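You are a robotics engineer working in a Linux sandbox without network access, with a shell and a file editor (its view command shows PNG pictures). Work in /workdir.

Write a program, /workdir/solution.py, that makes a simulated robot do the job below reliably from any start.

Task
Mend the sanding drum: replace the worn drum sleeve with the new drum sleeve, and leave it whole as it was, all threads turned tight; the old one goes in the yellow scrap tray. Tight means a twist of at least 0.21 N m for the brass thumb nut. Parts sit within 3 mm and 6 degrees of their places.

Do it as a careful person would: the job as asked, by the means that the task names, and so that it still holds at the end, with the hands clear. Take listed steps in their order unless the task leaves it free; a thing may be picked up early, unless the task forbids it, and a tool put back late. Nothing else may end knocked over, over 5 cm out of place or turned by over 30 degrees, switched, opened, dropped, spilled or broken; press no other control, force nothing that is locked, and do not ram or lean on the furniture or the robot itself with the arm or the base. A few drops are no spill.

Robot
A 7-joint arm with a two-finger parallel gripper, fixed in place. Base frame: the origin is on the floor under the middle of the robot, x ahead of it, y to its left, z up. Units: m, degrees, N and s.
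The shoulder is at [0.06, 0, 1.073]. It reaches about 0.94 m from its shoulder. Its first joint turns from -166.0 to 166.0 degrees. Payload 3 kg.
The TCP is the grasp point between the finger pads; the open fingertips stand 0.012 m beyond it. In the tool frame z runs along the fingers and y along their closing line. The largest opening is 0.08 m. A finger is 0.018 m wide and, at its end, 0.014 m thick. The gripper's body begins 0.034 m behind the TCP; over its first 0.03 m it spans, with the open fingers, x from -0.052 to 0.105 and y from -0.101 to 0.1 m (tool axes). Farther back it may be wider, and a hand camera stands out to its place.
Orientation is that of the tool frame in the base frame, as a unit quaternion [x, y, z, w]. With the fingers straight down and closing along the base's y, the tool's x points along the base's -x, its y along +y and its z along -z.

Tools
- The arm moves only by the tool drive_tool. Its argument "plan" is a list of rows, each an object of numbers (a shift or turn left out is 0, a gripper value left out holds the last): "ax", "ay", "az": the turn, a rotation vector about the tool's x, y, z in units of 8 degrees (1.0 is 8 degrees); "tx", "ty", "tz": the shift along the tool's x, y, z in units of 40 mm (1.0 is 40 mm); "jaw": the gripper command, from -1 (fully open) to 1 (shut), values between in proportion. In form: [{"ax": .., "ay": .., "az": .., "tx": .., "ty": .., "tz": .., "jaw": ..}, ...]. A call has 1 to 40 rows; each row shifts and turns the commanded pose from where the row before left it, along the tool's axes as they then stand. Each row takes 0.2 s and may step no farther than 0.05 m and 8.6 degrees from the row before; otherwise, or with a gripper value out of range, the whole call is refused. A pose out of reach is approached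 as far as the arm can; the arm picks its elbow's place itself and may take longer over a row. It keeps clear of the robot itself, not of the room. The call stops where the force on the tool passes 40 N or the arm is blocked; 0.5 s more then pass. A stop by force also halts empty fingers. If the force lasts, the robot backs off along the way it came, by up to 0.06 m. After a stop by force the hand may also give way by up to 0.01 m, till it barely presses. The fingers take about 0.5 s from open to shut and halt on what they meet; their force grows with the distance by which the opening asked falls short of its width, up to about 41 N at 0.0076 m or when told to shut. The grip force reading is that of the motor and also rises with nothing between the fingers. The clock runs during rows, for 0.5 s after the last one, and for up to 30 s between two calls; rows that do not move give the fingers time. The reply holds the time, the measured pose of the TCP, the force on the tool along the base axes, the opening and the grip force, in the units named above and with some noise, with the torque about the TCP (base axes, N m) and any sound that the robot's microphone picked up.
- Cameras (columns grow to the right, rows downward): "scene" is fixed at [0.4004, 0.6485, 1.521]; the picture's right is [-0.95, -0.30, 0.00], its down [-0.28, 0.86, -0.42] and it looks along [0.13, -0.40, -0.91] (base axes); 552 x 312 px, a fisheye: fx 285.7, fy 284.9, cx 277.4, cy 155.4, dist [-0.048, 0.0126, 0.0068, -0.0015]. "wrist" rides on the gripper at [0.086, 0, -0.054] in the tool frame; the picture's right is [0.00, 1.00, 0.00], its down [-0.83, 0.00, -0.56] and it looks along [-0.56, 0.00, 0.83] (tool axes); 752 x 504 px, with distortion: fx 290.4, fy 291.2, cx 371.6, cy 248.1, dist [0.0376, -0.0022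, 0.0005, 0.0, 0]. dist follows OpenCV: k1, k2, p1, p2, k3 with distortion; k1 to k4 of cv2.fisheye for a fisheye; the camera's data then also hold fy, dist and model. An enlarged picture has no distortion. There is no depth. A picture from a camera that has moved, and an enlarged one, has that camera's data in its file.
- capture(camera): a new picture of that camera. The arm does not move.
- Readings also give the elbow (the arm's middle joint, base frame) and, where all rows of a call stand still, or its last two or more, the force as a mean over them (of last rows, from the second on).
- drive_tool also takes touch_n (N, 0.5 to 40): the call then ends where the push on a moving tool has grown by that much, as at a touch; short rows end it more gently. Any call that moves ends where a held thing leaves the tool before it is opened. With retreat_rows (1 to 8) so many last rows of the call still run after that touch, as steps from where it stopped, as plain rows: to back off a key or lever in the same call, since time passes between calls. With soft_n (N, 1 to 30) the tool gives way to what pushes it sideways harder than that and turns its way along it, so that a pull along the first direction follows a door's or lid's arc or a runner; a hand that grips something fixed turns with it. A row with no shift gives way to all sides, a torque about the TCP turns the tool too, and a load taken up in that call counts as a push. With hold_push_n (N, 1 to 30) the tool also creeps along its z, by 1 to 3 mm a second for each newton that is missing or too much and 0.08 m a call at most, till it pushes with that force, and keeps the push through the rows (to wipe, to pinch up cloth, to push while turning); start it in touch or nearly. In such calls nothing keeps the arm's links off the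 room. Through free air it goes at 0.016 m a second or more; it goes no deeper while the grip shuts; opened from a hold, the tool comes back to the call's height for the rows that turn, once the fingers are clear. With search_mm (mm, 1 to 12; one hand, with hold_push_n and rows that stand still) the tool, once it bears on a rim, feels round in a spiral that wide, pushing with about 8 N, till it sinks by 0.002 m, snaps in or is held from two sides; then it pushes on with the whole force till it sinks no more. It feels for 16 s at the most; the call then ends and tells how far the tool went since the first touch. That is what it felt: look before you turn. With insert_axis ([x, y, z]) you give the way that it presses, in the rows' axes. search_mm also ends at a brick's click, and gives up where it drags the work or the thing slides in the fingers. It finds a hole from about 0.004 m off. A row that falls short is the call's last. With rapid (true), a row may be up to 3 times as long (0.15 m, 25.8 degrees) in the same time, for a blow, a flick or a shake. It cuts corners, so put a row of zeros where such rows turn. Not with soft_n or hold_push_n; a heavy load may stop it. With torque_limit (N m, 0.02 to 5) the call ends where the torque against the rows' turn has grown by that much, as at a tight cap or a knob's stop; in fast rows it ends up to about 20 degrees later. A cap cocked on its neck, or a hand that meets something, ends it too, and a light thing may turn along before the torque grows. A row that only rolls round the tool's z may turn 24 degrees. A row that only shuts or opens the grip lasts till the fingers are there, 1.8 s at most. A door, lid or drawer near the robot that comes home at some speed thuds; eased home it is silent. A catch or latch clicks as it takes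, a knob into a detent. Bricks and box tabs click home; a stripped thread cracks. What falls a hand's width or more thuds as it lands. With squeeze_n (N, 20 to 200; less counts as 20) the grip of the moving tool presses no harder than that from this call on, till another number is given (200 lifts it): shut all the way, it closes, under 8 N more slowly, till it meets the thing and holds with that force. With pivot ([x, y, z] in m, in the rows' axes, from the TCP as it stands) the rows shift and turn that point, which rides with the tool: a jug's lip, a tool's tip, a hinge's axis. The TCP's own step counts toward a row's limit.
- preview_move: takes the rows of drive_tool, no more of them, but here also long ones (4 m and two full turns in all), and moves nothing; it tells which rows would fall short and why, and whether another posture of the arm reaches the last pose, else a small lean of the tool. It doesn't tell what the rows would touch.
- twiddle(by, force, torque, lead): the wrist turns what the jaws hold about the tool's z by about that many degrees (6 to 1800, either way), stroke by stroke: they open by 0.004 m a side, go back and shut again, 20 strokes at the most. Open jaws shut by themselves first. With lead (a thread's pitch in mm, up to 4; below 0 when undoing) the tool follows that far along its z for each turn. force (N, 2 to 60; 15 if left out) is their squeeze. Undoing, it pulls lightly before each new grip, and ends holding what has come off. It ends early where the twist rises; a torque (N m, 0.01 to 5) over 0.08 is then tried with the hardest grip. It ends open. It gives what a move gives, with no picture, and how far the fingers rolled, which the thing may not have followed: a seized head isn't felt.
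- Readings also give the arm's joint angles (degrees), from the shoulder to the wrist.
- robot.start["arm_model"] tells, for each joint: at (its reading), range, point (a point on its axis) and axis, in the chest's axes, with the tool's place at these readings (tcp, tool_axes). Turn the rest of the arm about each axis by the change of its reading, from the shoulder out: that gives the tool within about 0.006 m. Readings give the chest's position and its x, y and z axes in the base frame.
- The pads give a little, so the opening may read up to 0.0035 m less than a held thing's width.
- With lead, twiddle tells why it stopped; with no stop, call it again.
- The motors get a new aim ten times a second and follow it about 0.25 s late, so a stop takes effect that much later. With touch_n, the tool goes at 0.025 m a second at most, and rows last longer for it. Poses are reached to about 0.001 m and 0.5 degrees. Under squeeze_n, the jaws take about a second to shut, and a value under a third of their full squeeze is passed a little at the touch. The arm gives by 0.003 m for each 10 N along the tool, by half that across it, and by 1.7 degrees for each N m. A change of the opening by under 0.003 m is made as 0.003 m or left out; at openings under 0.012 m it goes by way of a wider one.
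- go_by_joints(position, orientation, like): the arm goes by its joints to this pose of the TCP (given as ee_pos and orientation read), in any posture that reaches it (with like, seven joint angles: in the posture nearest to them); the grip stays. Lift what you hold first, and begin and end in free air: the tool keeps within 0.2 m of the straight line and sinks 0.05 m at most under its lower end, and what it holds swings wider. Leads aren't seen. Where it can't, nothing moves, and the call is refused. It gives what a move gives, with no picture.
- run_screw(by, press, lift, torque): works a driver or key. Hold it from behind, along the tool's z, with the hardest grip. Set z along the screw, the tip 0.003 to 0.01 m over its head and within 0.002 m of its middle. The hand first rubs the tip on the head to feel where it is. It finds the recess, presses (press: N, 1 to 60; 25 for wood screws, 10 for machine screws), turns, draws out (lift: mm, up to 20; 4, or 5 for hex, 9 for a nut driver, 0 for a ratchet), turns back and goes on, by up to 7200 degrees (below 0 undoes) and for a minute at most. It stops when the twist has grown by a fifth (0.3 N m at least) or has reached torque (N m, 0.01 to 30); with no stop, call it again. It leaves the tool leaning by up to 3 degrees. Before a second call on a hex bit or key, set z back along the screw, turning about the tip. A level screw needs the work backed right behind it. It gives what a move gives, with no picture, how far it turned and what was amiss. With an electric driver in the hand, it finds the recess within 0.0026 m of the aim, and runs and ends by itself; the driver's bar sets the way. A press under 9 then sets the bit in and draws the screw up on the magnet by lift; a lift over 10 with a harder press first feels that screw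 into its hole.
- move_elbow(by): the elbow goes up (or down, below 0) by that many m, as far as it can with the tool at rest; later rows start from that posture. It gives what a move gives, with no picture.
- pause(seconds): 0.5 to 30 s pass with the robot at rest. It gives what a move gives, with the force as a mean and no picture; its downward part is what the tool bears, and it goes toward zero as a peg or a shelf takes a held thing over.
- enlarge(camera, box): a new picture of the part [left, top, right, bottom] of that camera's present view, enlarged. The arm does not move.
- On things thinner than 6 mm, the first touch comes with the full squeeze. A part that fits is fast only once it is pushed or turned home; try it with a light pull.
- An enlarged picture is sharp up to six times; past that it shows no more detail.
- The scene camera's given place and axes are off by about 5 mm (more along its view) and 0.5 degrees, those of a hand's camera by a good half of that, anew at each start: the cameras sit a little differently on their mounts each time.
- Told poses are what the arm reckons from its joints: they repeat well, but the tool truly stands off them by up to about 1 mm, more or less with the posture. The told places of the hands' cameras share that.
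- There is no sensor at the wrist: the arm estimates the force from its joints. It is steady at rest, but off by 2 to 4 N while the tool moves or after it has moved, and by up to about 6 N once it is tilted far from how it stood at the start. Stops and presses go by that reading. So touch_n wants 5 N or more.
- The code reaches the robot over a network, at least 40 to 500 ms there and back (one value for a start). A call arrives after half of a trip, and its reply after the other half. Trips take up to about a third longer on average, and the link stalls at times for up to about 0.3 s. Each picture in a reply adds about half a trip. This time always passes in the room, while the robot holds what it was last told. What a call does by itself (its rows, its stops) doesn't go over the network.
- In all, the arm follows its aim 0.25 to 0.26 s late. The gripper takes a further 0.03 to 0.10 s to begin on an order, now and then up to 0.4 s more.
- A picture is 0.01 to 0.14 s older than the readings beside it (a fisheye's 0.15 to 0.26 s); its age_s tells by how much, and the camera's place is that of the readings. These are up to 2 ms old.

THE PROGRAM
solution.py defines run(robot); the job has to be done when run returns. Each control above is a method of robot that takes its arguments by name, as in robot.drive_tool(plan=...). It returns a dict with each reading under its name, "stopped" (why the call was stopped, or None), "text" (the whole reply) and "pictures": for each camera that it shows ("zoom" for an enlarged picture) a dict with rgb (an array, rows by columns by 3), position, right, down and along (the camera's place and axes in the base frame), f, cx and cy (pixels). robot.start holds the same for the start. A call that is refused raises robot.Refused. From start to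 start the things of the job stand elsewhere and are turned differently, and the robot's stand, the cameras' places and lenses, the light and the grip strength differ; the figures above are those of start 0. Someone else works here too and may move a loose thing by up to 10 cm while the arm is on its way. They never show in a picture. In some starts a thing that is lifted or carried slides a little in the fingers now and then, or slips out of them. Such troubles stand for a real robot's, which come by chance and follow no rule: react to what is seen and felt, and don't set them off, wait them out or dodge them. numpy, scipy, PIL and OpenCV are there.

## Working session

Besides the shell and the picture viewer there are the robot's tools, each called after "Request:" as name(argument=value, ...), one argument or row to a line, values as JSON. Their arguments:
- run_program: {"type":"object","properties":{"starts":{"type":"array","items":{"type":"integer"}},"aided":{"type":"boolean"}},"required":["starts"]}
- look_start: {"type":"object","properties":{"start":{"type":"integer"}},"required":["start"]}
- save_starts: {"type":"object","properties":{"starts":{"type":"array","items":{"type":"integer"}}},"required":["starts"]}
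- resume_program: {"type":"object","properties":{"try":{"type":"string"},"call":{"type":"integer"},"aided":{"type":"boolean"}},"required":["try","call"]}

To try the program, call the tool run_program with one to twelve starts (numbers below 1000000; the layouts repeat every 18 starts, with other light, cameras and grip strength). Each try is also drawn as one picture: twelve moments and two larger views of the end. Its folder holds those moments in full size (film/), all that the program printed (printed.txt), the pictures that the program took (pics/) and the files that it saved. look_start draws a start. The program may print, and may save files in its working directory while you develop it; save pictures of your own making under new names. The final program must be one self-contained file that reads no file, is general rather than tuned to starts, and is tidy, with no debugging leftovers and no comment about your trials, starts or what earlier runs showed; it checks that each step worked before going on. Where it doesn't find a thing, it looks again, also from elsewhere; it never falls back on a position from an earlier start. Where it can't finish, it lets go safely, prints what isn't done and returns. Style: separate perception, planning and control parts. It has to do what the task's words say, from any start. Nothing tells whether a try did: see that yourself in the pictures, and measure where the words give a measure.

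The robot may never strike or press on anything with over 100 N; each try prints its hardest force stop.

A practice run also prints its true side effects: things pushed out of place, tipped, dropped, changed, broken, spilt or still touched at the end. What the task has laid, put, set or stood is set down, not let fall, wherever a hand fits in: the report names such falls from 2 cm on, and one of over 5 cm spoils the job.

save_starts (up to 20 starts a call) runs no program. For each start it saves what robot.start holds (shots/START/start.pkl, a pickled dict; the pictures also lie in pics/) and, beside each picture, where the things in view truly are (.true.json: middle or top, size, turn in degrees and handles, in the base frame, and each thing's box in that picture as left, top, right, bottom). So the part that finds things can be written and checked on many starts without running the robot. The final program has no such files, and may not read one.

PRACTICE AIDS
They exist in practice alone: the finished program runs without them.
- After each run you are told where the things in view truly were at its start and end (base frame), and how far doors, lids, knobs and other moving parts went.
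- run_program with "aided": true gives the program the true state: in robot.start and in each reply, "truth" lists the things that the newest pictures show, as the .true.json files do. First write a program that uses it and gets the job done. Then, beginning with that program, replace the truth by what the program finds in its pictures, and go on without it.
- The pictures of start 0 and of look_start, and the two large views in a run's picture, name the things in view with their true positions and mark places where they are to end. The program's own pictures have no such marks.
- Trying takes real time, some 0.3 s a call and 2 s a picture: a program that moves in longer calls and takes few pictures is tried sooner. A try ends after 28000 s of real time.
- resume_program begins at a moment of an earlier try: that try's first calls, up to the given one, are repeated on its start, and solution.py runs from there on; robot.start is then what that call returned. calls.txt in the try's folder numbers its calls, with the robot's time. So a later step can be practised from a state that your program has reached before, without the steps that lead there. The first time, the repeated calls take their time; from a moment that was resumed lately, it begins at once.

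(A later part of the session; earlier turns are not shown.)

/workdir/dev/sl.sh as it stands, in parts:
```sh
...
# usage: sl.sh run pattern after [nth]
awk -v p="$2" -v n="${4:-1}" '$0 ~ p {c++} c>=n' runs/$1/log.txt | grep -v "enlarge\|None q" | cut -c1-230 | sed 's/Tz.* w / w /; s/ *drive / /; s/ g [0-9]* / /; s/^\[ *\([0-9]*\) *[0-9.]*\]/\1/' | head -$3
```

Request:
run_program(
  starts=[13,8,0,1,10,12],
  aided=true,
)

```text
start 13: the program ran to its end; ended at 1005 s after 509 calls; force stops 0; side effects: drum worn was dropped, not set down; picture: runs/030_start13/film.png
truly, at the start (base frame, m): new drum sleeve middle [0.656, -0.033, 0.794], turned -175.0 degrees; clamp washer middle [0.675, 0.07, 0.867], turned -90.0 degrees; brass thumb nut middle [0.675, 0.07, 0.88], turned -90.0 degrees; worn drum sleeve middle [0.675, 0.07, 0.825], turned -90.0 degrees; yellow scrap tray top [0.675, 0.285, 0.761], turned -90.0 degrees
truly, at the end (base frame, m): new drum sleeve middle [0.675, 0.07, 0.825], turned -165.0 degrees; clamp washer middle [0.675, 0.069, 0.867], turned -92.0 degrees; brass thumb nut middle [0.675, 0.07, 0.88], turned 55.0 degrees; worn drum sleeve middle [0.673, 0.284, 0.798], turned -72.0 degrees; yellow scrap tray top [0.675, 0.285, 0.761], turned -90.0 degrees; sanding drum middle [0.675, 0.07, 0.821], turned -91.0 degrees; sanding drum kit board middle [0.675, 0.07, 0.748], turned -90.0 degrees; yellow scrap tray middle [0.675, 0.285, 0.774], turned -90.0 degrees
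find and measure the drum
find the tray and the new sleeve
take the nut off
  DROP nut at row 3 of 15
  trouble: the part has slipped out of the fingers
  trouble: the fingers met something at the nut
  trouble: the fingers met something at the nut
  trouble: the fingers met something at the nut
take the washer off
put the worn sleeve in the scrap tray
  DROP worn sleeve at row 4 of 9
  trouble: the part has slipped out of the fingers
fit the new sleeve
  DROP new sleeve at row 9 of 12
  trouble: the part has slipped out of the fingers
  trouble: the fingers met something at the new sleeve
  trouble: the part has slipped out of the fingers
fit the washer
screw the nut on tight
check the result
Done: the new sleeve is on, the nut is tight and the worn sleeve is in the scrap tray.
calls 509 pics 106 clock 1003.8

start 8: the program ran to its end; ended at 596 s after 440 calls; force stops 0; side effects: none; picture: runs/030_start8/film.png
truly, at the start (base frame, m): new drum sleeve middle [0.586, -0.033, 0.794], turned -88.0 degrees; clamp washer middle [0.625, 0.07, 0.867], turned -90.0 degrees; brass thumb nut middle [0.625, 0.07, 0.88], turned -90.0 degrees; worn drum sleeve middle [0.625, 0.07, 0.825], turned -90.0 degrees; yellow scrap tray top [0.625, 0.285, 0.761], turned -90.0 degrees; yellow scrap tray middle [0.625, 0.285, 0.774], turned -90.0 degrees; sanding drum middle [0.625, 0.07, 0.821], turned -90.0 degrees; sanding drum kit board middle [0.625, 0.07, 0.748], turned -90.0 degrees
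truly, at the end (base frame, m): new drum sleeve middle [0.625, 0.07, 0.825], turned -113.0 degrees; clamp washer middle [0.625, 0.07, 0.867], turned -102.0 degrees; brass thumb nut middle [0.625, 0.07, 0.88], turned -52.0 degrees; worn drum sleeve middle [0.626, 0.285, 0.798], turned -70.0 degrees; yellow scrap tray top [0.625, 0.285, 0.761], turned -90.0 degrees; sanding drum middle [0.625, 0.07, 0.821], turned -90.0 degrees; sanding drum kit board middle [0.625, 0.07, 0.748], turned -90.0 degrees; yellow scrap tray middle [0.625, 0.285, 0.774], turned -90.0 degrees
find and measure the drum
find the tray and the new sleeve
take the nut off
  DROP nut at row 1 of 8
  trouble: the part has slipped out of the fingers
take the washer off
put the worn sleeve in the scrap tray
  DROP worn sleeve at row 8 of 22
  trouble: the part has slipped out of the fingers
fit the new sleeve
  DROP new sleeve at row 3 of 5
  trouble: the part has slipped out of the fingers
fit the washer
  DROP washer at row 11 of 18
  trouble: the part has slipped out of the fingers
  DROP washer at row 3 of 13
  trouble: the part has slipped out of the fingers
screw the nut on tight
check the result
Done: the new sleeve is on, the nut is tight and the worn sleeve is in the scrap tray.
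calls 440 pics 97 clock 595.9

start 0: the program ran to its end; ended at 681 s after 417 calls; force stops 0; side effects: none; picture: runs/030_start0/film.png
truly, at the start (base frame, m): new drum sleeve middle [0.643, 0.395, 0.794], turned 166.0 degrees; clamp washer middle [0.534, 0.562, 0.867], turned -45.0 degrees; brass thumb nut middle [0.534, 0.562, 0.88], turned -45.0 degrees; worn drum sleeve middle [0.534, 0.562, 0.825], turned -45.0 degrees; yellow scrap tray top [0.382, 0.714, 0.761], turned -45.0 degrees
truly, at the end (base frame, m): new drum sleeve middle [0.534, 0.562, 0.825], turned -179.0 degrees; clamp washer middle [0.535, 0.562, 0.867], turned -47.0 degrees; brass thumb nut middle [0.534, 0.562, 0.88], turned 10.0 degrees; worn drum sleeve middle [0.381, 0.712, 0.798], turned -29.0 degrees; yellow scrap tray top [0.382, 0.714, 0.761], turned -45.0 degrees; sanding drum middle [0.534, 0.562, 0.821], turned -45.0 degrees; sanding drum kit board middle [0.534, 0.562, 0.748], turned -45.0 degrees; yellow scrap tray middle [0.382, 0.714, 0.774], turned -45.0 degrees
find and measure the drum
find the tray and the new sleeve
take the nut off
take the washer off
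  DROP washer at row 6 of 8
  trouble: the part has slipped out of the fingers
put the worn sleeve in the scrap tray
fit the new sleeve
fit the washer
  DROP washer at row 9 of 18
  trouble: the part has slipped out of the fingers
screw the nut on tight
  trouble: the part has slipped out of the fingers
  DROP nut at row 2 of 14
  trouble: the part has slipped out of the fingers
check the result
Done: the new sleeve is on, the nut is tight and the worn sleeve is in the scrap tray.
calls 417 pics 90 clock 680.7

start 1: the program ran to its end; ended at 677 s after 472 calls; force stops 0; side effects: drum worn was dropped, not set down; picture: runs/030_start1/film.png
truly, at the start (base frame, m): new drum sleeve middle [0.617, 0.44, 0.794], turned -17.0 degrees; clamp washer middle [0.428, 0.597, 0.867], turned -45.0 degrees; brass thumb nut middle [0.428, 0.597, 0.88], turned -45.0 degrees; worn drum sleeve middle [0.428, 0.597, 0.825], turned -45.0 degrees; yellow scrap tray top [0.276, 0.749, 0.761], turned -45.0 degrees; sanding drum middle [0.428, 0.597, 0.821], turned -45.0 degrees; sanding drum kit board middle [0.428, 0.597, 0.748], turned -45.0 degrees; yellow scrap tray middle [0.276, 0.749, 0.774], turned -45.0 degrees
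truly, at the end (base frame, m): new drum sleeve middle [0.428, 0.597, 0.825], turned -32.0 degrees; clamp washer middle [0.429, 0.597, 0.867], turned -24.0 degrees; brass thumb nut middle [0.428, 0.597, 0.88], turned 8.0 degrees; worn drum sleeve middle [0.273, 0.746, 0.798], turned -29.0 degrees; yellow scrap tray top [0.276, 0.75, 0.761], turned -45.0 degrees; sanding drum middle [0.428, 0.597, 0.821], turned -46.0 degrees; sanding drum kit board middle [0.428, 0.597, 0.748], turned -45.0 degrees; yellow scrap tray middle [0.276, 0.75, 0.774], turned -45.0 degrees
find and measure the drum
find the tray and the new sleeve
take the nut off
take the washer off
  DROP washer at row 4 of 17
  trouble: the part has slipped out of the fingers
  DROP washer at row 1 of 18
  trouble: the part has slipped out of the fingers
put the worn sleeve in the scrap tray
  DROP worn sleeve at row 2 of 8
  trouble: the part has slipped out of the fingers
fit the new sleeve
  DROP new sleeve at row 9 of 17
  trouble: the part has slipped out of the fingers
fit the washer
screw the nut on tight
  DROP nut at row 2 of 16
  trouble: the part has slipped out of the fingers
  DROP nut at row 9 of 15
  trouble: the part has slipped out of the fingers
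check the result
Done: the new sleeve is on, the nut is tight and the worn sleeve is in the scrap tray.
calls 472 pics 99 clock 677.3

start 10: the program ran to its end; ended at 1897 s after 742 calls; force stops 0; side effects: drum nut was dropped, not set down; drum washer was dropped, not set down; picture: runs/030_start10/film.png
truly, at the start (base frame, m): new drum sleeve middle [0.492, 0.469, 0.794], turned -68.0 degrees; clamp washer middle [0.393, 0.562, 0.867], turned -45.0 degrees; brass thumb nut middle [0.393, 0.562, 0.88], turned -45.0 degrees; worn drum sleeve middle [0.393, 0.562, 0.825], turned -45.0 degrees; yellow scrap tray top [0.241, 0.714, 0.761], turned -45.0 degrees; sanding drum middle [0.393, 0.562, 0.821], turned -45.0 degrees; sanding drum kit board middle [0.393, 0.562, 0.748], turned -45.0 degrees; yellow scrap tray middle [0.241, 0.714, 0.774], turned -45.0 degrees
truly, at the end (base frame, m): new drum sleeve middle [0.393, 0.562, 0.825], turned -63.0 degrees; clamp washer middle [0.393, 0.562, 0.867], turned 42.0 degrees; brass thumb nut middle [0.054, 0.435, 0.755], turned 178.0 degrees; worn drum sleeve middle [0.241, 0.714, 0.798], turned -27.0 degrees; yellow scrap tray top [0.241, 0.714, 0.761], turned -45.0 degrees; sanding drum middle [0.393, 0.562, 0.821], turned -45.0 degrees; sanding drum kit board middle [0.393, 0.562, 0.748], turned -45.0 degrees; sanding drum leaflet middle [0.586, 0.732, 0.873], turned -47.0 degrees
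find and measure the drum
find the tray and the new sleeve
take the nut off
take the washer off
  DROP washer at row 3 of 17
  trouble: the part has slipped out of the fingers
put the worn sleeve in the scrap tray
fit the new sleeve
  DROP new sleeve at row 1 of 5
  trouble: the part has slipped out of the fingers
fit the washer
  DROP washer at row 1 of 19
  trouble: the part has slipped out of the fingers
screw the nut on tight
  DROP nut at row 13 of 16
  trouble: the part has slipped out of the fingers
  DROP nut at row 15 of 32
  trouble: the part has slipped out of the fingers
  trouble: the nut is not to be seen
  trouble: the nut is not to be seen
Not done: screw the nut on tight; check the result.
calls 742 pics 273 clock 1896.5

start 12: the program ran to its end; ended at 710 s after 491 calls; force stops 0; side effects: drum worn was dropped, not set down; picture: runs/030_start12/film.png
truly, at the start (base frame, m): new drum sleeve middle [0.556, 0.564, 0.794], turned 18.0 degrees; clamp washer middle [0.428, 0.668, 0.867], turned -45.0 degrees; brass thumb nut middle [0.428, 0.668, 0.88], turned -45.0 degrees; worn drum sleeve middle [0.428, 0.668, 0.825], turned -45.0 degrees; yellow scrap tray top [0.276, 0.82, 0.761], turned -45.0 degrees
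truly, at the end (base frame, m): new drum sleeve middle [0.428, 0.668, 0.825], turned 38.0 degrees; clamp washer middle [0.428, 0.668, 0.867], turned -46.0 degrees; brass thumb nut middle [0.428, 0.668, 0.88], turned -13.0 degrees; worn drum sleeve middle [0.277, 0.819, 0.798], turned -31.0 degrees; yellow scrap tray top [0.276, 0.82, 0.761], turned -45.0 degrees; sanding drum middle [0.428, 0.668, 0.821], turned -45.0 degrees; sanding drum kit board middle [0.428, 0.668, 0.748], turned -45.0 degrees; yellow scrap tray middle [0.276, 0.82, 0.774], turned -45.0 degrees
find and measure the drum
find the tray and the new sleeve
take the nut off
take the washer off
put the worn sleeve in the scrap tray
  DROP worn sleeve at row 4 of 8
  trouble: the part has slipped out of the fingers
fit the new sleeve
  trouble: the part has slipped out of the fingers
  DROP new sleeve at row 5 of 13
  trouble: the part has slipped out of the fingers
fit the washer
screw the nut on tight
  trouble: the fingers met something at the nut
  DROP nut at row 6 of 16
  trouble: the part has slipped out of the fingers
  DROP nut at row 4 of 15
  trouble: the part has slipped out of the fingers
check the result
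Done: the new sleeve is on, the nut is tight and the worn sleeve is in the scrap tray.
calls 491 pics 110 clock 710.0
```

```bash
cd /workdir; awk '/DROP nut at row 15/{c=1} c' runs/030_start10/log.txt | grep "DROP\|capture\|< confirm = True\|> search\|raised" | cut -c1-150 | head -40; MOST=9 N=30 PART=nut timeout 550 python3 dev/t_det.py '030_start10' | head -14
```

```text
[ 356   600.5] DROP nut at row 15 of 32
[ 357   604.8] < set_down raised Trouble: the part has slipped out of the fingers
[ 357   604.8] < park raised Trouble: the part has slipped out of the fingers
[ 357   604.8] < take raised Trouble: the part has slipped out of the fingers
[ 357   604.8] < fit_nut raised Trouble: the part has slipped out of the fingers
[ 358   606.1] > search nut
[ 360   607.7]   capture pic#84 
[ 386   693.4]   capture pic#97 
[ 440   848.7]   capture pic#124 
[ 450   895.1]   capture pic#129 
[ 488  1020.2]   capture pic#148 
[ 506  1084.3]   capture pic#157 
[ 516  1121.5]   capture pic#162 
[ 526  1162.0]   capture pic#167 
[ 544  1224.1]   capture pic#176 
[ 556  1273.8] < search raised Missing: the nut is not to be seen
[ 556  1273.8] < fit_nut raised Missing: the nut is not to be seen
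[ 557  1279.1] > search nut
[ 559  1282.8]   capture pic#183 
[ 581  1360.3]   capture pic#194 
[ 639  1517.6]   capture pic#223 
[ 649  1555.3]   capture pic#228 
[ 673  1636.8]   capture pic#239 
[ 695  1713.0]   capture pic#250 
[ 705  1749.7]   capture pic#255 
[ 711  1777.3]   capture pic#258 
[ 725  1828.5]   capture pic#265 
[ 741  1889.8] < search raised Missing: the nut is not to be seen
[ 741  1889.8] < fit_nut raised Missing: the nut is not to be seen
030_start10 64 nut tilt 180 shown True 1s *1.01/30
030_start10 71 nut tilt 90 shown True 1s *0.73/38
030_start10 80 nut tilt 90 shown True 8s *1.13/91
030_start10 84 nut tilt 90 shown True 9s 0.82/31 *0.91/89
030_start10 97 nut tilt 90 shown True 8s *0.94/88
030_start10 124 nut tilt 90 shown False 20s 0.71/89 0.64/49
030_start10 129 nut tilt 90 shown True 24s 0.78/112 0.79/60 0.78/60 0.73/60 0.72/63 0.68/10 0.67/66
030_start10 148 nut tilt 90 shown True 1s *0.84/36
030_start10 157 nut tilt 90 shown False 15s 0.66/64 0.63/64
030_start10 162 nut tilt 90 shown False 18s 0.59/11 0.57/40
030_start10 167 nut tilt 90 shown True 7s *0.78/84
030_start10 176 nut tilt 90 shown False 19s 0.78/3 1.00/90 0.72/10 0.57/43
030_start10 183 nut tilt 90 shown True 9s 0.78/31 *0.91/88
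030_start10 194 nut tilt 90 shown True 8s *0.95/91Traceback (most recent call last):
  File "/workdir/dev/t_det.py", line 39, in <module>
    if r: print(r,flush=True)
          ~~~~~^^^^^^^^^^^^^^
BrokenPipeError: [Errno 32] Broken pipe
Exception ignored on flushing sys.stdout:
BrokenPipeError: [Errno 32] Broken pipe
```

```bash
cd /workdir && awk '/DROP nut at row 3/{c=1} c' runs/030_start13/log.txt | grep -v "enlarge\|None q\|fit NUT.*q 0.[4-7]" | cut -c1-200 | sed 's/Tz.* w / w /; s/ *drive / /; s/ g [0-9]* / /; s/^\[ *\([0-9]*\) *[0-9.]*\]/\1/' | grep -v "raised\|> rise\|> let_go\|> remove\|> put_aside\|preview\|choose_grip" | head -90
```

```text
122 DROP nut at row 3 of 15
123 n=5  jaw=-0.30 -> [0.5844 0.0697 0.9310] yaw 2.6 lean -0.2 F[0.7 0.0 1.4]  w 0.0522 j3 -8 j7 4  ['heard: thud']
124 n=2   -> [0.5846 0.0696 0.9310] yaw 2.5 lean 0.1 F[0.0 0.5 2.1]  w 0.0522 j3 -8 j7 4  
124 > search nut
125 n=5   -> [0.5054 0.0584 0.9967] yaw 7.5 lean 0.3 F[1.4 -1.2 0.6]  w 0.0522 j3 -7 j7 1  
126   capture pic#26 
126 > see_base 
126     fit BASE [0.6760 0.0696 0.7573] yaw 0.2 tilt 0.0 q 0.78 err_mm [1.0 -0.4 0.8] true yaw -90.0 tilt 0 (0.1s)
126 < see_base = True
126     fit NUT [0.6100 0.0731 0.7732] yaw -181.0 tilt 92.1 q 0.89 err_mm [-1.0 -0.8 0.9] true yaw -90.0 tilt 90 (0.0s)
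126 > confirm nut 
127 n=8   -> [0.6028 0.0732 0.9362] yaw -37.0 lean -0.2 F[-0.9 -1.1 1.2]  w 0.0522 j3 -7 j7 43  
129 n=12   -> [0.6025 0.0736 0.9362] yaw 33.4 lean 0.1 F[-0.4 0.1 0.1]  w 0.0522 j3 -0 j7 -26  
130     fit NUT [0.6103 0.0743 0.7741] yaw -179.7 tilt 90.3 q 0.91 err_mm [-0.7 0.2 2.0] true yaw -90.0 tilt 90 (0.2s)
130     fit NUT [0.6104 0.0735 0.7736] yaw -179.7 tilt 90.2 q 0.91 err_mm [-0.6 -0.5 1.6] true yaw -90.0 tilt 90 (0.2s)
130 < confirm = True
130 > pick nut 0
130 > approach nut 0
131 n=1  jaw=-0.20 -> [0.6025 0.0736 0.9362] yaw 33.2 lean 0.1 F[-0.4 0.0 0.2]  w 0.0483 j3 -0 j7 -25  
133 n=7   -> [0.6030 0.0738 0.9285] yaw 0.4 lean 29.9 F[-0.2 0.4 1.2]  w 0.0483 j3 -26 j7 29  
134 n=22 {'touch_n': 8}  -> [0.6033 0.0737 0.8228] yaw 0.6 lean 29.9 F[0.3 0.5 1.3]  w 0.0483 j3 -24 j7 30  
134 > see nut
135     fit NUT [0.6107 0.0743 0.7727] yaw -179.8 tilt 90.3 q 0.94 err_mm [-0.3 0.3 0.7] true yaw -90.0 tilt 90 (0.3s)
135 < see = True
136 n=1   -> [0.6036 0.0752 0.8219] yaw 0.6 lean 29.9 F[0.2 0.4 1.2]  w 0.0483 j3 -24 j7 30  
137 n=10 {'touch_n': 6}  -> [0.6035 0.0746 0.7823] yaw 0.6 lean 29.9 F[1.0 0.4 1.4]  w 0.0480 j3 -23 j7 31 STOP row 10: the force on the tool changed by as much  
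138 n=2 {'touch_n': 6}  -> [0.6036 0.0745 0.7823] yaw 0.6 lean 30.1 F[0.6 0.1 0.9]  w 0.0483 j3 -23 j7 31 STOP row 2: the force on the tool changed by as much a 
139 n=14   -> [0.6041 0.0739 0.9300] yaw 0.3 lean -0.2 F[-0.3 0.2 0.7]  w 0.0483 j3 -5 j7 6  
139 > pick nut 0
139 > approach nut 0
141 n=25   -> [0.6023 0.0744 0.9293] yaw -179.8 lean -40.2 F[0.4 0.1 1.4]  w 0.0483 j3 -1 j7 -48  
142 n=22 {'touch_n': 8}  -> [0.6025 0.0744 0.8224] yaw -180.0 lean -40.1 F[0.2 0.0 2.5]  w 0.0483 j3 12 j7 -30  
142 > see nut
143     fit NUT [0.6111 0.0742 0.7724] yaw -179.6 tilt 89.9 q 0.92 err_mm [0.1 0.1 0.4] true yaw -90.0 tilt 90 (0.2s)
143 < see = True
144 n=1   -> [0.6024 0.0745 0.8226] yaw -180.0 lean -40.1 F[0.2 -0.1 2.5]  w 0.0483 j3 12 j7 -30  
145 n=10 {'touch_n': 6}  -> [0.6038 0.0735 0.7811] yaw -180.0 lean -40.1 F[0.5 0.1 0.7]  w 0.0483 j3 14 j7 -27 STOP row 10: the force on the tool changed by as much  
146 n=2 {'touch_n': 6}  -> [0.6033 0.0747 0.7809] yaw -179.5 lean -40.2 F[-0.8 0.1 0.6]  w 0.0483 j3 14 j7 -28 STOP row 2: the force on the tool changed by as much a 
147 n=1 {'touch_n': 6}  -> [0.6032 0.0740 0.7808] yaw -179.5 lean -40.2 F[-1.1 1.0 3.6]  w 0.0483 j3 14 j7 -28 STOP row 1: the force on the tool changed by as much a 
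148 n=16   -> [0.6046 0.0740 0.9288] yaw -179.7 lean 0.3 F[0.3 -0.6 0.5]  w 0.0483 j3 71 j7 -145  
149 n=25   -> [0.6017 0.0737 1.0730] yaw 7.8 lean 0.3 F[-0.5 -0.8 0.5]  w 0.0483 j3 60 j7 -0  
150   elbow [0.141 0.012 1.389] j [-52 -0 60 118 0 61 -0] [0.6029 0.0737 1.0729] None 'clock: 298.2\nee_pos: [0.6029, 0.0737, 1.0729]\norientation: [-0.07, 0.998, 0.0, 0.003]\nwrist_force: 
150 > pick nut 0
150 > approach nut 0
153 n=8   -> [0.6026 0.0746 0.9634] yaw -0.1 lean 49.8 F[-0.2 1.5 1.3]  w 0.0483 j3 117 j7 28  
154 n=29 {'touch_n': 8}  -> [0.6029 0.0748 0.9442] yaw 0.0 lean 49.2 F[0.3 1.3 1.6]  w 0.0483 j3 135 j7 18  
154 > see nut
155 < see = False
155 > search nut
156 n=13   -> [0.6047 0.0749 1.1082] yaw 1.4 lean 38.8 F[0.3 0.6 -0.1]  w 0.0483 j3 58 j7 -148  
157   elbow [0.142 0.011 1.389] j [-9 0 17 118 0 62 -0] [0.6028 0.0742 1.0730] None 'clock: 314.0\nee_pos: [0.6028, 0.0742, 1.073]\norientation: [-0.07, 0.998, 0.002, -0.001]\nwrist_force: 
158 n=5   -> [0.5318 0.0639 0.9969] yaw 7.6 lean -0.0 F[0.0 -1.3 2.1]  w 0.0483 j3 16 j7 -2  
159   capture pic#32 
159 > see_base 
159     fit BASE [0.6757 0.0697 0.7573] yaw 0.1 tilt 0.0 q 0.85 err_mm [0.7 -0.3 0.8] true yaw -90.0 tilt 0 (0.1s)
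159 < see_base = True
159     fit NUT [0.6101 0.0736 0.7732] yaw -179.9 tilt 91.9 q 0.84 err_mm [-0.9 -0.4 1.0] true yaw -90.0 tilt 90 (0.0s)
159 > confirm nut 
160 n=8   -> [0.6024 0.0740 0.9363] yaw -37.6 lean 0.4 F[-1.3 -0.2 2.0]  w 0.0483 j3 15 j7 49  
162 n=12   -> [0.6023 0.0741 0.9363] yaw 32.5 lean -0.1 F[-0.7 -0.3 1.6]  w 0.0483 j3 21 j7 -20  
163     fit NUT [0.6103 0.0743 0.7740] yaw -179.7 tilt 90.3 q 0.92 err_mm [-0.7 0.2 2.0] true yaw -90.0 tilt 90 (0.2s)
163     fit NUT [0.6105 0.0738 0.7731] yaw -179.6 tilt 90.2 q 0.92 err_mm [-0.5 -0.2 1.1] true yaw -90.0 tilt 90 (0.2s)
163 < confirm = True
166 n=9   -> [0.6027 0.0732 0.9623] yaw 0.3 lean 50.3 F[0.5 0.0 0.5]  w 0.0483 j3 -80 j7 -95  
167 n=28 {'touch_n': 8}  -> [0.6029 0.0738 0.8226] yaw 0.3 lean 50.2 F[-0.5 -0.5 2.2]  w 0.0483 j3 -64 j7 -99  
167 > see nut
168     fit NUT [0.6111 0.0746 0.7725] yaw -180.0 tilt 89.7 q 0.95 err_mm [0.1 0.6 0.6] true yaw -90.0 tilt 90 (0.4s)
168 < see = True
169 n=1   -> [0.6043 0.0742 0.8230] yaw -0.2 lean 50.1 F[-0.8 0.4 1.3]  w 0.0483 j3 -63 j7 -99  
170 n=10 {'touch_n': 6}  -> [0.6037 0.0746 0.7812] yaw -0.3 lean 49.9 F[0.4 -0.7 3.2]  w 0.0483 j3 -60 j7 -99 STOP row 10: the force on the tool changed by as much  
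171 n=2 {'touch_n': 6}  -> [0.6035 0.0746 0.7811] yaw -0.2 lean 49.8 F[-0.8 1.0 2.3]  w 0.0483 j3 -59 j7 -98 STOP row 2: the force on the tool changed by as much a 
172 n=20   -> [0.6023 0.0742 0.9620] yaw -0.1 lean 0.5 F[0.2 -0.8 1.9]  w 0.0483 j3 -79 j7 -20  
173 n=6   -> [0.6027 0.0746 1.0725] yaw 8.3 lean -0.1 F[1.0 -0.5 0.9]  w 0.0483 j3 -94 j7 -23  
174   elbow [0.142 0.012 1.389] j [22 0 -14 118 -0 62 0] [0.6031 0.0743 1.0731] None 'clock: 362.9\nee_pos: [0.6031, 0.0743, 1.0731]\norientation: [-0.066, 0.998, -0.002, -0.002]\nwrist_for
174 > pick nut 0
174 > approach nut 0
177 n=3   -> [0.6026 0.0745 1.0727] yaw 0.3 lean 10.2 F[-0.2 0.4 1.7]  w 0.0483 j3 -14 j7 10  
178 n=40 {'touch_n': 8}  -> [0.6018 0.0752 0.8782] yaw 0.4 lean 10.1 F[-1.7 0.5 2.8]  w 0.0483 j3 -11 j7 4  
179 n=11 {'touch_n': 8}  -> [0.6013 0.0760 0.8235] yaw 0.3 lean 10.1 F[-1.3 0.8 1.5]  w 0.0483 j3 -8 j7 2  
179 > see nut
180     fit NUT [0.6107 0.0745 0.7727] yaw -179.7 tilt 90.3 q 0.96 err_mm [-0.3 0.5 0.6] true yaw -90.0 tilt 90 (0.2s)
180 < see = True
181 n=1   -> [0.6002 0.0756 0.8238] yaw 0.4 lean 10.1 F[0.4 0.2 2.0]  w 0.0483 j3 -8 j7 2  
182 n=10 {'touch_n': 6}  -> [0.6006 0.0758 0.7768] yaw 0.3 lean 10.1 F[-0.7 -0.8 1.7]  w 0.0483 j3 -5 j7 1  
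183 n=1   -> [0.6008 0.0756 0.7740] yaw 0.4 lean 10.1 F[0.3 0.8 2.1]  w 0.0483 j3 -5 j7 1  
184 n=1   -> [0.6018 0.0750 0.7741] yaw 0.5 lean 10.2 F[1.0 0.0 2.0]  w 0.0483 j3 -6 j7 1  
185 n=1   -> [0.6019 0.0749 0.7730] yaw 0.3 lean 10.2 F[0.5 0.3 2.7]  w 0.0483 j3 -6 j7 1  
186 n=1 {'squeeze_n': 20} jaw=1.00 -> [0.6026 0.0750 0.7731] yaw 0.4 lean 10.2 F[-0.3 1.0 2.6]  w 0.0305 j3 -6 j7 1  
186 > lift nut 
187 n=3 {'touch_n': 8}  -> [0.6022 0.0750 0.7847] yaw 0.5 lean 10.2 F[0.9 -1.3 -0.9]  w 0.0305 j3 -7 j7 2  
```

```bash
cd /workdir && awk '/capture pic#84/{c=1} c' runs/030_start10/log.txt | awk '/> confirm/{k++} k>=1' | cut -c1-200 | sed 's/Tz.* w / w /; s/ *drive / /; s/ g [0-9]* / /; s/^\[ *\([0-9]*\) *[0-9.]*\]/\1/' | grep -n "" | grep -A14 "> confirm" | head -60; awk '/capture pic#97/{c=1} c' runs/030_start10/log.txt | grep -B1 -A12 "> confirm" | cut -c1-200 | head -50
```

```text
1:360 > confirm nut 
2:361 n=13   -> [0.5866 0.5100 0.9353] yaw 9.1 lean -0.3 F[0.8 -0.5 -0.8]  w 0.0515 j3 -12 j7 30  
3:362   enlarge pic#85 [258, 104, 472, 248]
4:363 n=12   -> [0.5871 0.5100 0.9357] yaw 79.0 lean 0.0 F[0.8 -2.5 -0.8]  w 0.0515 j3 1 j7 -35  
5:364   enlarge pic#86 [259, 101, 474, 245]
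6:364     fit NUT None q 0.00 (1.4s)
7:364     fit NUT None q 0.00 (1.4s)
8:364     fit NUT None q 0.00 (1.2s)
9:364     fit NUT None q 0.00 (1.2s)
10:364 < confirm = False
11:364     fit NUT None q 0.00 (0.0s)
12:364     fit NUT None q 0.00 (0.0s)
13:364     fit NUT [0.0555 0.4248 0.7564] yaw 86.6 tilt 88.7 q 0.66 err_mm [2.0 -2.2 1.6] true yaw 178.0 tilt 90 (0.0s)
14:364     fit NUT None q 0.00 (0.0s)
15:364     fit NUT None q 0.00 (0.0s)
--
34:364 > confirm nut 
35:365 n=16   -> [0.0551 0.4323 0.9377] yaw 55.5 lean 0.1 F[1.4 -1.8 -1.3]  w 0.0515 j3 21 j7 32  
36:366   enlarge pic#87 [261, 103, 476, 247]
37:367 n=12   -> [0.0560 0.4323 0.9375] yaw -234.3 lean 0.2 F[0.3 -0.9 -1.0]  w 0.0515 j3 17 j7 -38  
38:368   enlarge pic#88 [257, 102, 472, 246]
39:368     fit NUT None q 0.00 (1.0s)
40:368     fit NUT None q 0.00 (1.1s)
41:368     fit NUT None q 0.00 (0.9s)
42:368     fit NUT None q 0.00 (0.9s)
43:368 < confirm = False
44:368     fit NUT None q 0.00 (0.0s)
45:368     fit NUT None q 0.00 (0.0s)
46:368     fit NUT [0.3194 0.6729 0.7719] yaw -215.7 tilt 45.9 q 0.48 err_mm [260.4 240.7 22.5] true yaw 178.0 tilt 90 (0.0s)
47:368     fit NUT None q 0.00 (0.0s)
48:368     fit NUT [0.6670 0.5281 0.7549] yaw -162.3 tilt 80.4 q 0.57 err_mm [605.7 90.0 1.3] true yaw 178.0 tilt 90 (0.0s)
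--
80:368 > confirm nut 
81:369 n=14   -> [0.3025 0.6943 0.9370] yaw 35.7 lean -0.4 F[1.9 -1.5 -1.2]  w 0.0515 j3 -3 j7 34  
82:370   enlarge pic#89 [257, 112, 472, 256]
83:371 n=12   -> [0.3031 0.6949 0.9375] yaw -254.4 lean 0.0 F[1.1 -1.2 -2.0]  w 0.0515 j3 8 j7 -32  
84:372   enlarge pic#90 [258, 107, 473, 251]
85:372     fit NUT None q 0.00 (1.0s)
86:372     fit NUT None q 0.00 (1.0s)
87:372     fit NUT None q 0.00 (1.0s)
88:372     fit NUT None q 0.00 (1.2s)
89:372 < confirm = False
90:372 > confirm nut 
91:373 n=11   -> [0.0544 0.4364 0.9373] yaw 55.5 lean 0.4 F[0.3 -2.4 -1.2]  w 0.0515 j3 14 j7 33  
92:374   enlarge pic#91 [258, 101, 473, 245]
93:375 n=12   -> [0.0550 0.4371 0.9377] yaw -234.3 lean 0.1 F[0.0 -1.8 -0.2]  w 0.0515 j3 11 j7 -37  
94:376   enlarge pic#92 [260, 100, 475, 244]
95:376     fit NUT None q 0.00 (1.2s)
96:376     fit NUT None q 0.00 (1.1s)
97:376     fit NUT None q 0.00 (1.2s)
98:376     fit NUT None q 0.00 (1.2s)
99:376 < confirm = False
100:376 > confirm nut 
101:377 n=12   -> [0.0038 0.5970 0.9384] yaw 60.4 lean 0.1 F[0.9 -0.9 -0.1]  w 0.0515 j3 6 j7 36  
102:378   enlarge pic#93 [257, 102, 472, 246]
103:379 n=12   -> [0.0034 0.5973 0.9384] yaw -229.5 lean 0.2 F[0.9 -2.7 -0.2]  w 0.0515 j3 17 j7 -30  
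104:380   enlarge pic#94 [260, 98, 475, 242]
105:380     fit NUT None q 0.00 (1.1s)
106:380     fit NUT None q 0.00 (1.2s)
107:380     fit NUT None q 0.00 (1.0s)
[ 386   693.4]     fit NUT None q 0.00 (0.0s)
[ 386   693.4] > confirm nut 
[ 387   702.6]   drive n=12   -> [0.0570 0.4333 0.9368] yaw 55.5 lean -0.3 F[1.2 -2.5 -1.0] Tz -0.11 w 0.0515 g 0 j3 32 j7 30  
[ 388   702.6]   enlarge pic#98 [262, 105, 477, 249]
[ 389   705.7]   drive n=12   -> [0.0571 0.4336 0.9368] yaw -234.5 lean 0.3 F[1.2 -0.9 -1.3] Tz 0.20 w 0.0515 g 0 j3 26 j7 -40  
[ 390   705.7]   enlarge pic#99 [256, 102, 471, 246]
[ 390   705.7]     fit NUT None q 0.00 (0.9s)
[ 390   705.7]     fit NUT None q 0.00 (0.9s)
[ 390   705.7]     fit NUT None q 0.00 (0.9s)
[ 390   705.7]     fit NUT None q 0.00 (0.9s)
[ 390   705.7] < confirm = False
[ 390   705.7] > confirm nut 
[ 391   711.9]   drive n=10   -> [-0.0125 0.4593 0.9376] yaw 64.0 lean 0.1 F[0.8 -1.3 -1.1] Tz 0.20 w 0.0515 g 0 j3 36 j7 33  
[ 392   711.9]   enlarge pic#100 [259, 102, 473, 246]
[ 393   715.0]   drive n=12   -> [-0.0126 0.4593 0.9375] yaw -225.8 lean 0.3 F[1.2 -2.2 -1.3] Tz -0.06 w 0.0515 g 0 j3 35 j7 -37  
[ 394   715.0]   enlarge pic#101 [255, 96, 470, 240]
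[ 394   715.0]     fit NUT None q 0.00 (1.0s)
[ 394   715.0]     fit NUT None q 0.00 (0.9s)
[ 394   715.0]     fit NUT None q 0.00 (0.9s)
[ 394   715.0]     fit NUT None q 0.00 (0.9s)
[ 394   715.0] < confirm = False
[ 394   715.0]     fit NUT [-0.0301 0.4918 0.7549] yaw -136.7 tilt 62.5 q 0.60 err_mm [-89.1 51.8 3.6] true yaw 178.0 tilt 90 (0.0s)
[ 394   715.0]     fit NUT [0.0983 0.3596 0.7549] yaw -132.9 tilt 62.0 q 0.51 err_mm [39.4 -80.5 3.7] true yaw 178.0 tilt 90 (0.0s)
[ 394   715.0]     fit NUT [0.0786 0.3799 0.7549] yaw -135.0 tilt 62.2 q 0.49 err_mm [19.6 -60.1 3.7] true yaw 178.0 tilt 90 (0.0s)
--
[ 394   715.0]     fit NUT None q 0.00 (0.0s)
[ 394   715.0] > confirm nut 
[ 395   731.1]   drive n=12   -> [0.0583 0.4295 0.9375] yaw 55.3 lean -0.0 F[0.9 -1.9 -1.9] Tz 0.13 w 0.0515 g 0 j3 32 j7 29  
[ 396   731.1]   enlarge pic#102 [259, 102, 474, 246]
[ 397   734.2]   drive n=12   -> [0.0573 0.4299 0.9377] yaw -234.7 lean 0.4 F[1.2 -1.9 -0.9] Tz 0.01 w 0.0515 g 0 j3 26 j7 -40  
[ 398   734.2]   enlarge pic#103 [260, 98, 475, 242]
[ 398   734.2]     fit NUT None q 0.00 (1.1s)
[ 398   734.2]     fit NUT None q 0.00 (1.2s)
[ 398   734.2]     fit NUT None q 0.00 (1.1s)
[ 398   734.2]     fit NUT None q 0.00 (1.1s)
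[ 398   734.2] < confirm = False
[ 398   734.2] > confirm nut 
[ 399   742.5]   drive n=16   -> [0.2152 0.3164 0.9364] yaw 29.0 lean -0.0 F[1.2 -2.2 -0.3] Tz 0.20 w 0.0515 g 0 j3 22 j7 25  
[ 400   742.5]   enlarge pic#104 [206, 29, 421, 173]
[ 401   745.6]   drive n=12   -> [0.2155 0.3168 0.9366] yaw -261.1 lean -0.0 F[0.7 -1.7 -0.9] Tz -0.23 w 0.0515 g 0 j3 10 j7 -40  
[ 402   745.6]   enlarge pic#105 [309, 25, 524, 169]
[ 402   745.6]     fit NUT None q 0.00 (1.2s)
[ 402   745.6]     fit NUT None q 0.00 (1.1s)
[ 402   745.6]     fit NUT None q 0.00 (1.0s)
[ 402   745.6]     fit NUT None q 0.00 (1.1s)
[ 402   745.6] < confirm = False
[ 402   745.6] > confirm nut 
[ 403   753.4]   drive n=14   -> [0.2716 0.2778 0.9367] yaw 17.7 lean -0.2 F[0.7 -1.5 -0.7] Tz 0.02 w 0.0515 g 0 j3 19 j7 26  
[ 404   753.4]   enlarge pic#106 [197, 14, 412, 158]
[ 405   756.5]   drive n=12   -> [0.2716 0.2777 0.9363] yaw 87.8 lean 0.2 F[1.0 -1.3 -0.3] Tz 0.05 w 0.0515 g 0 j3 6 j7 -38  
```

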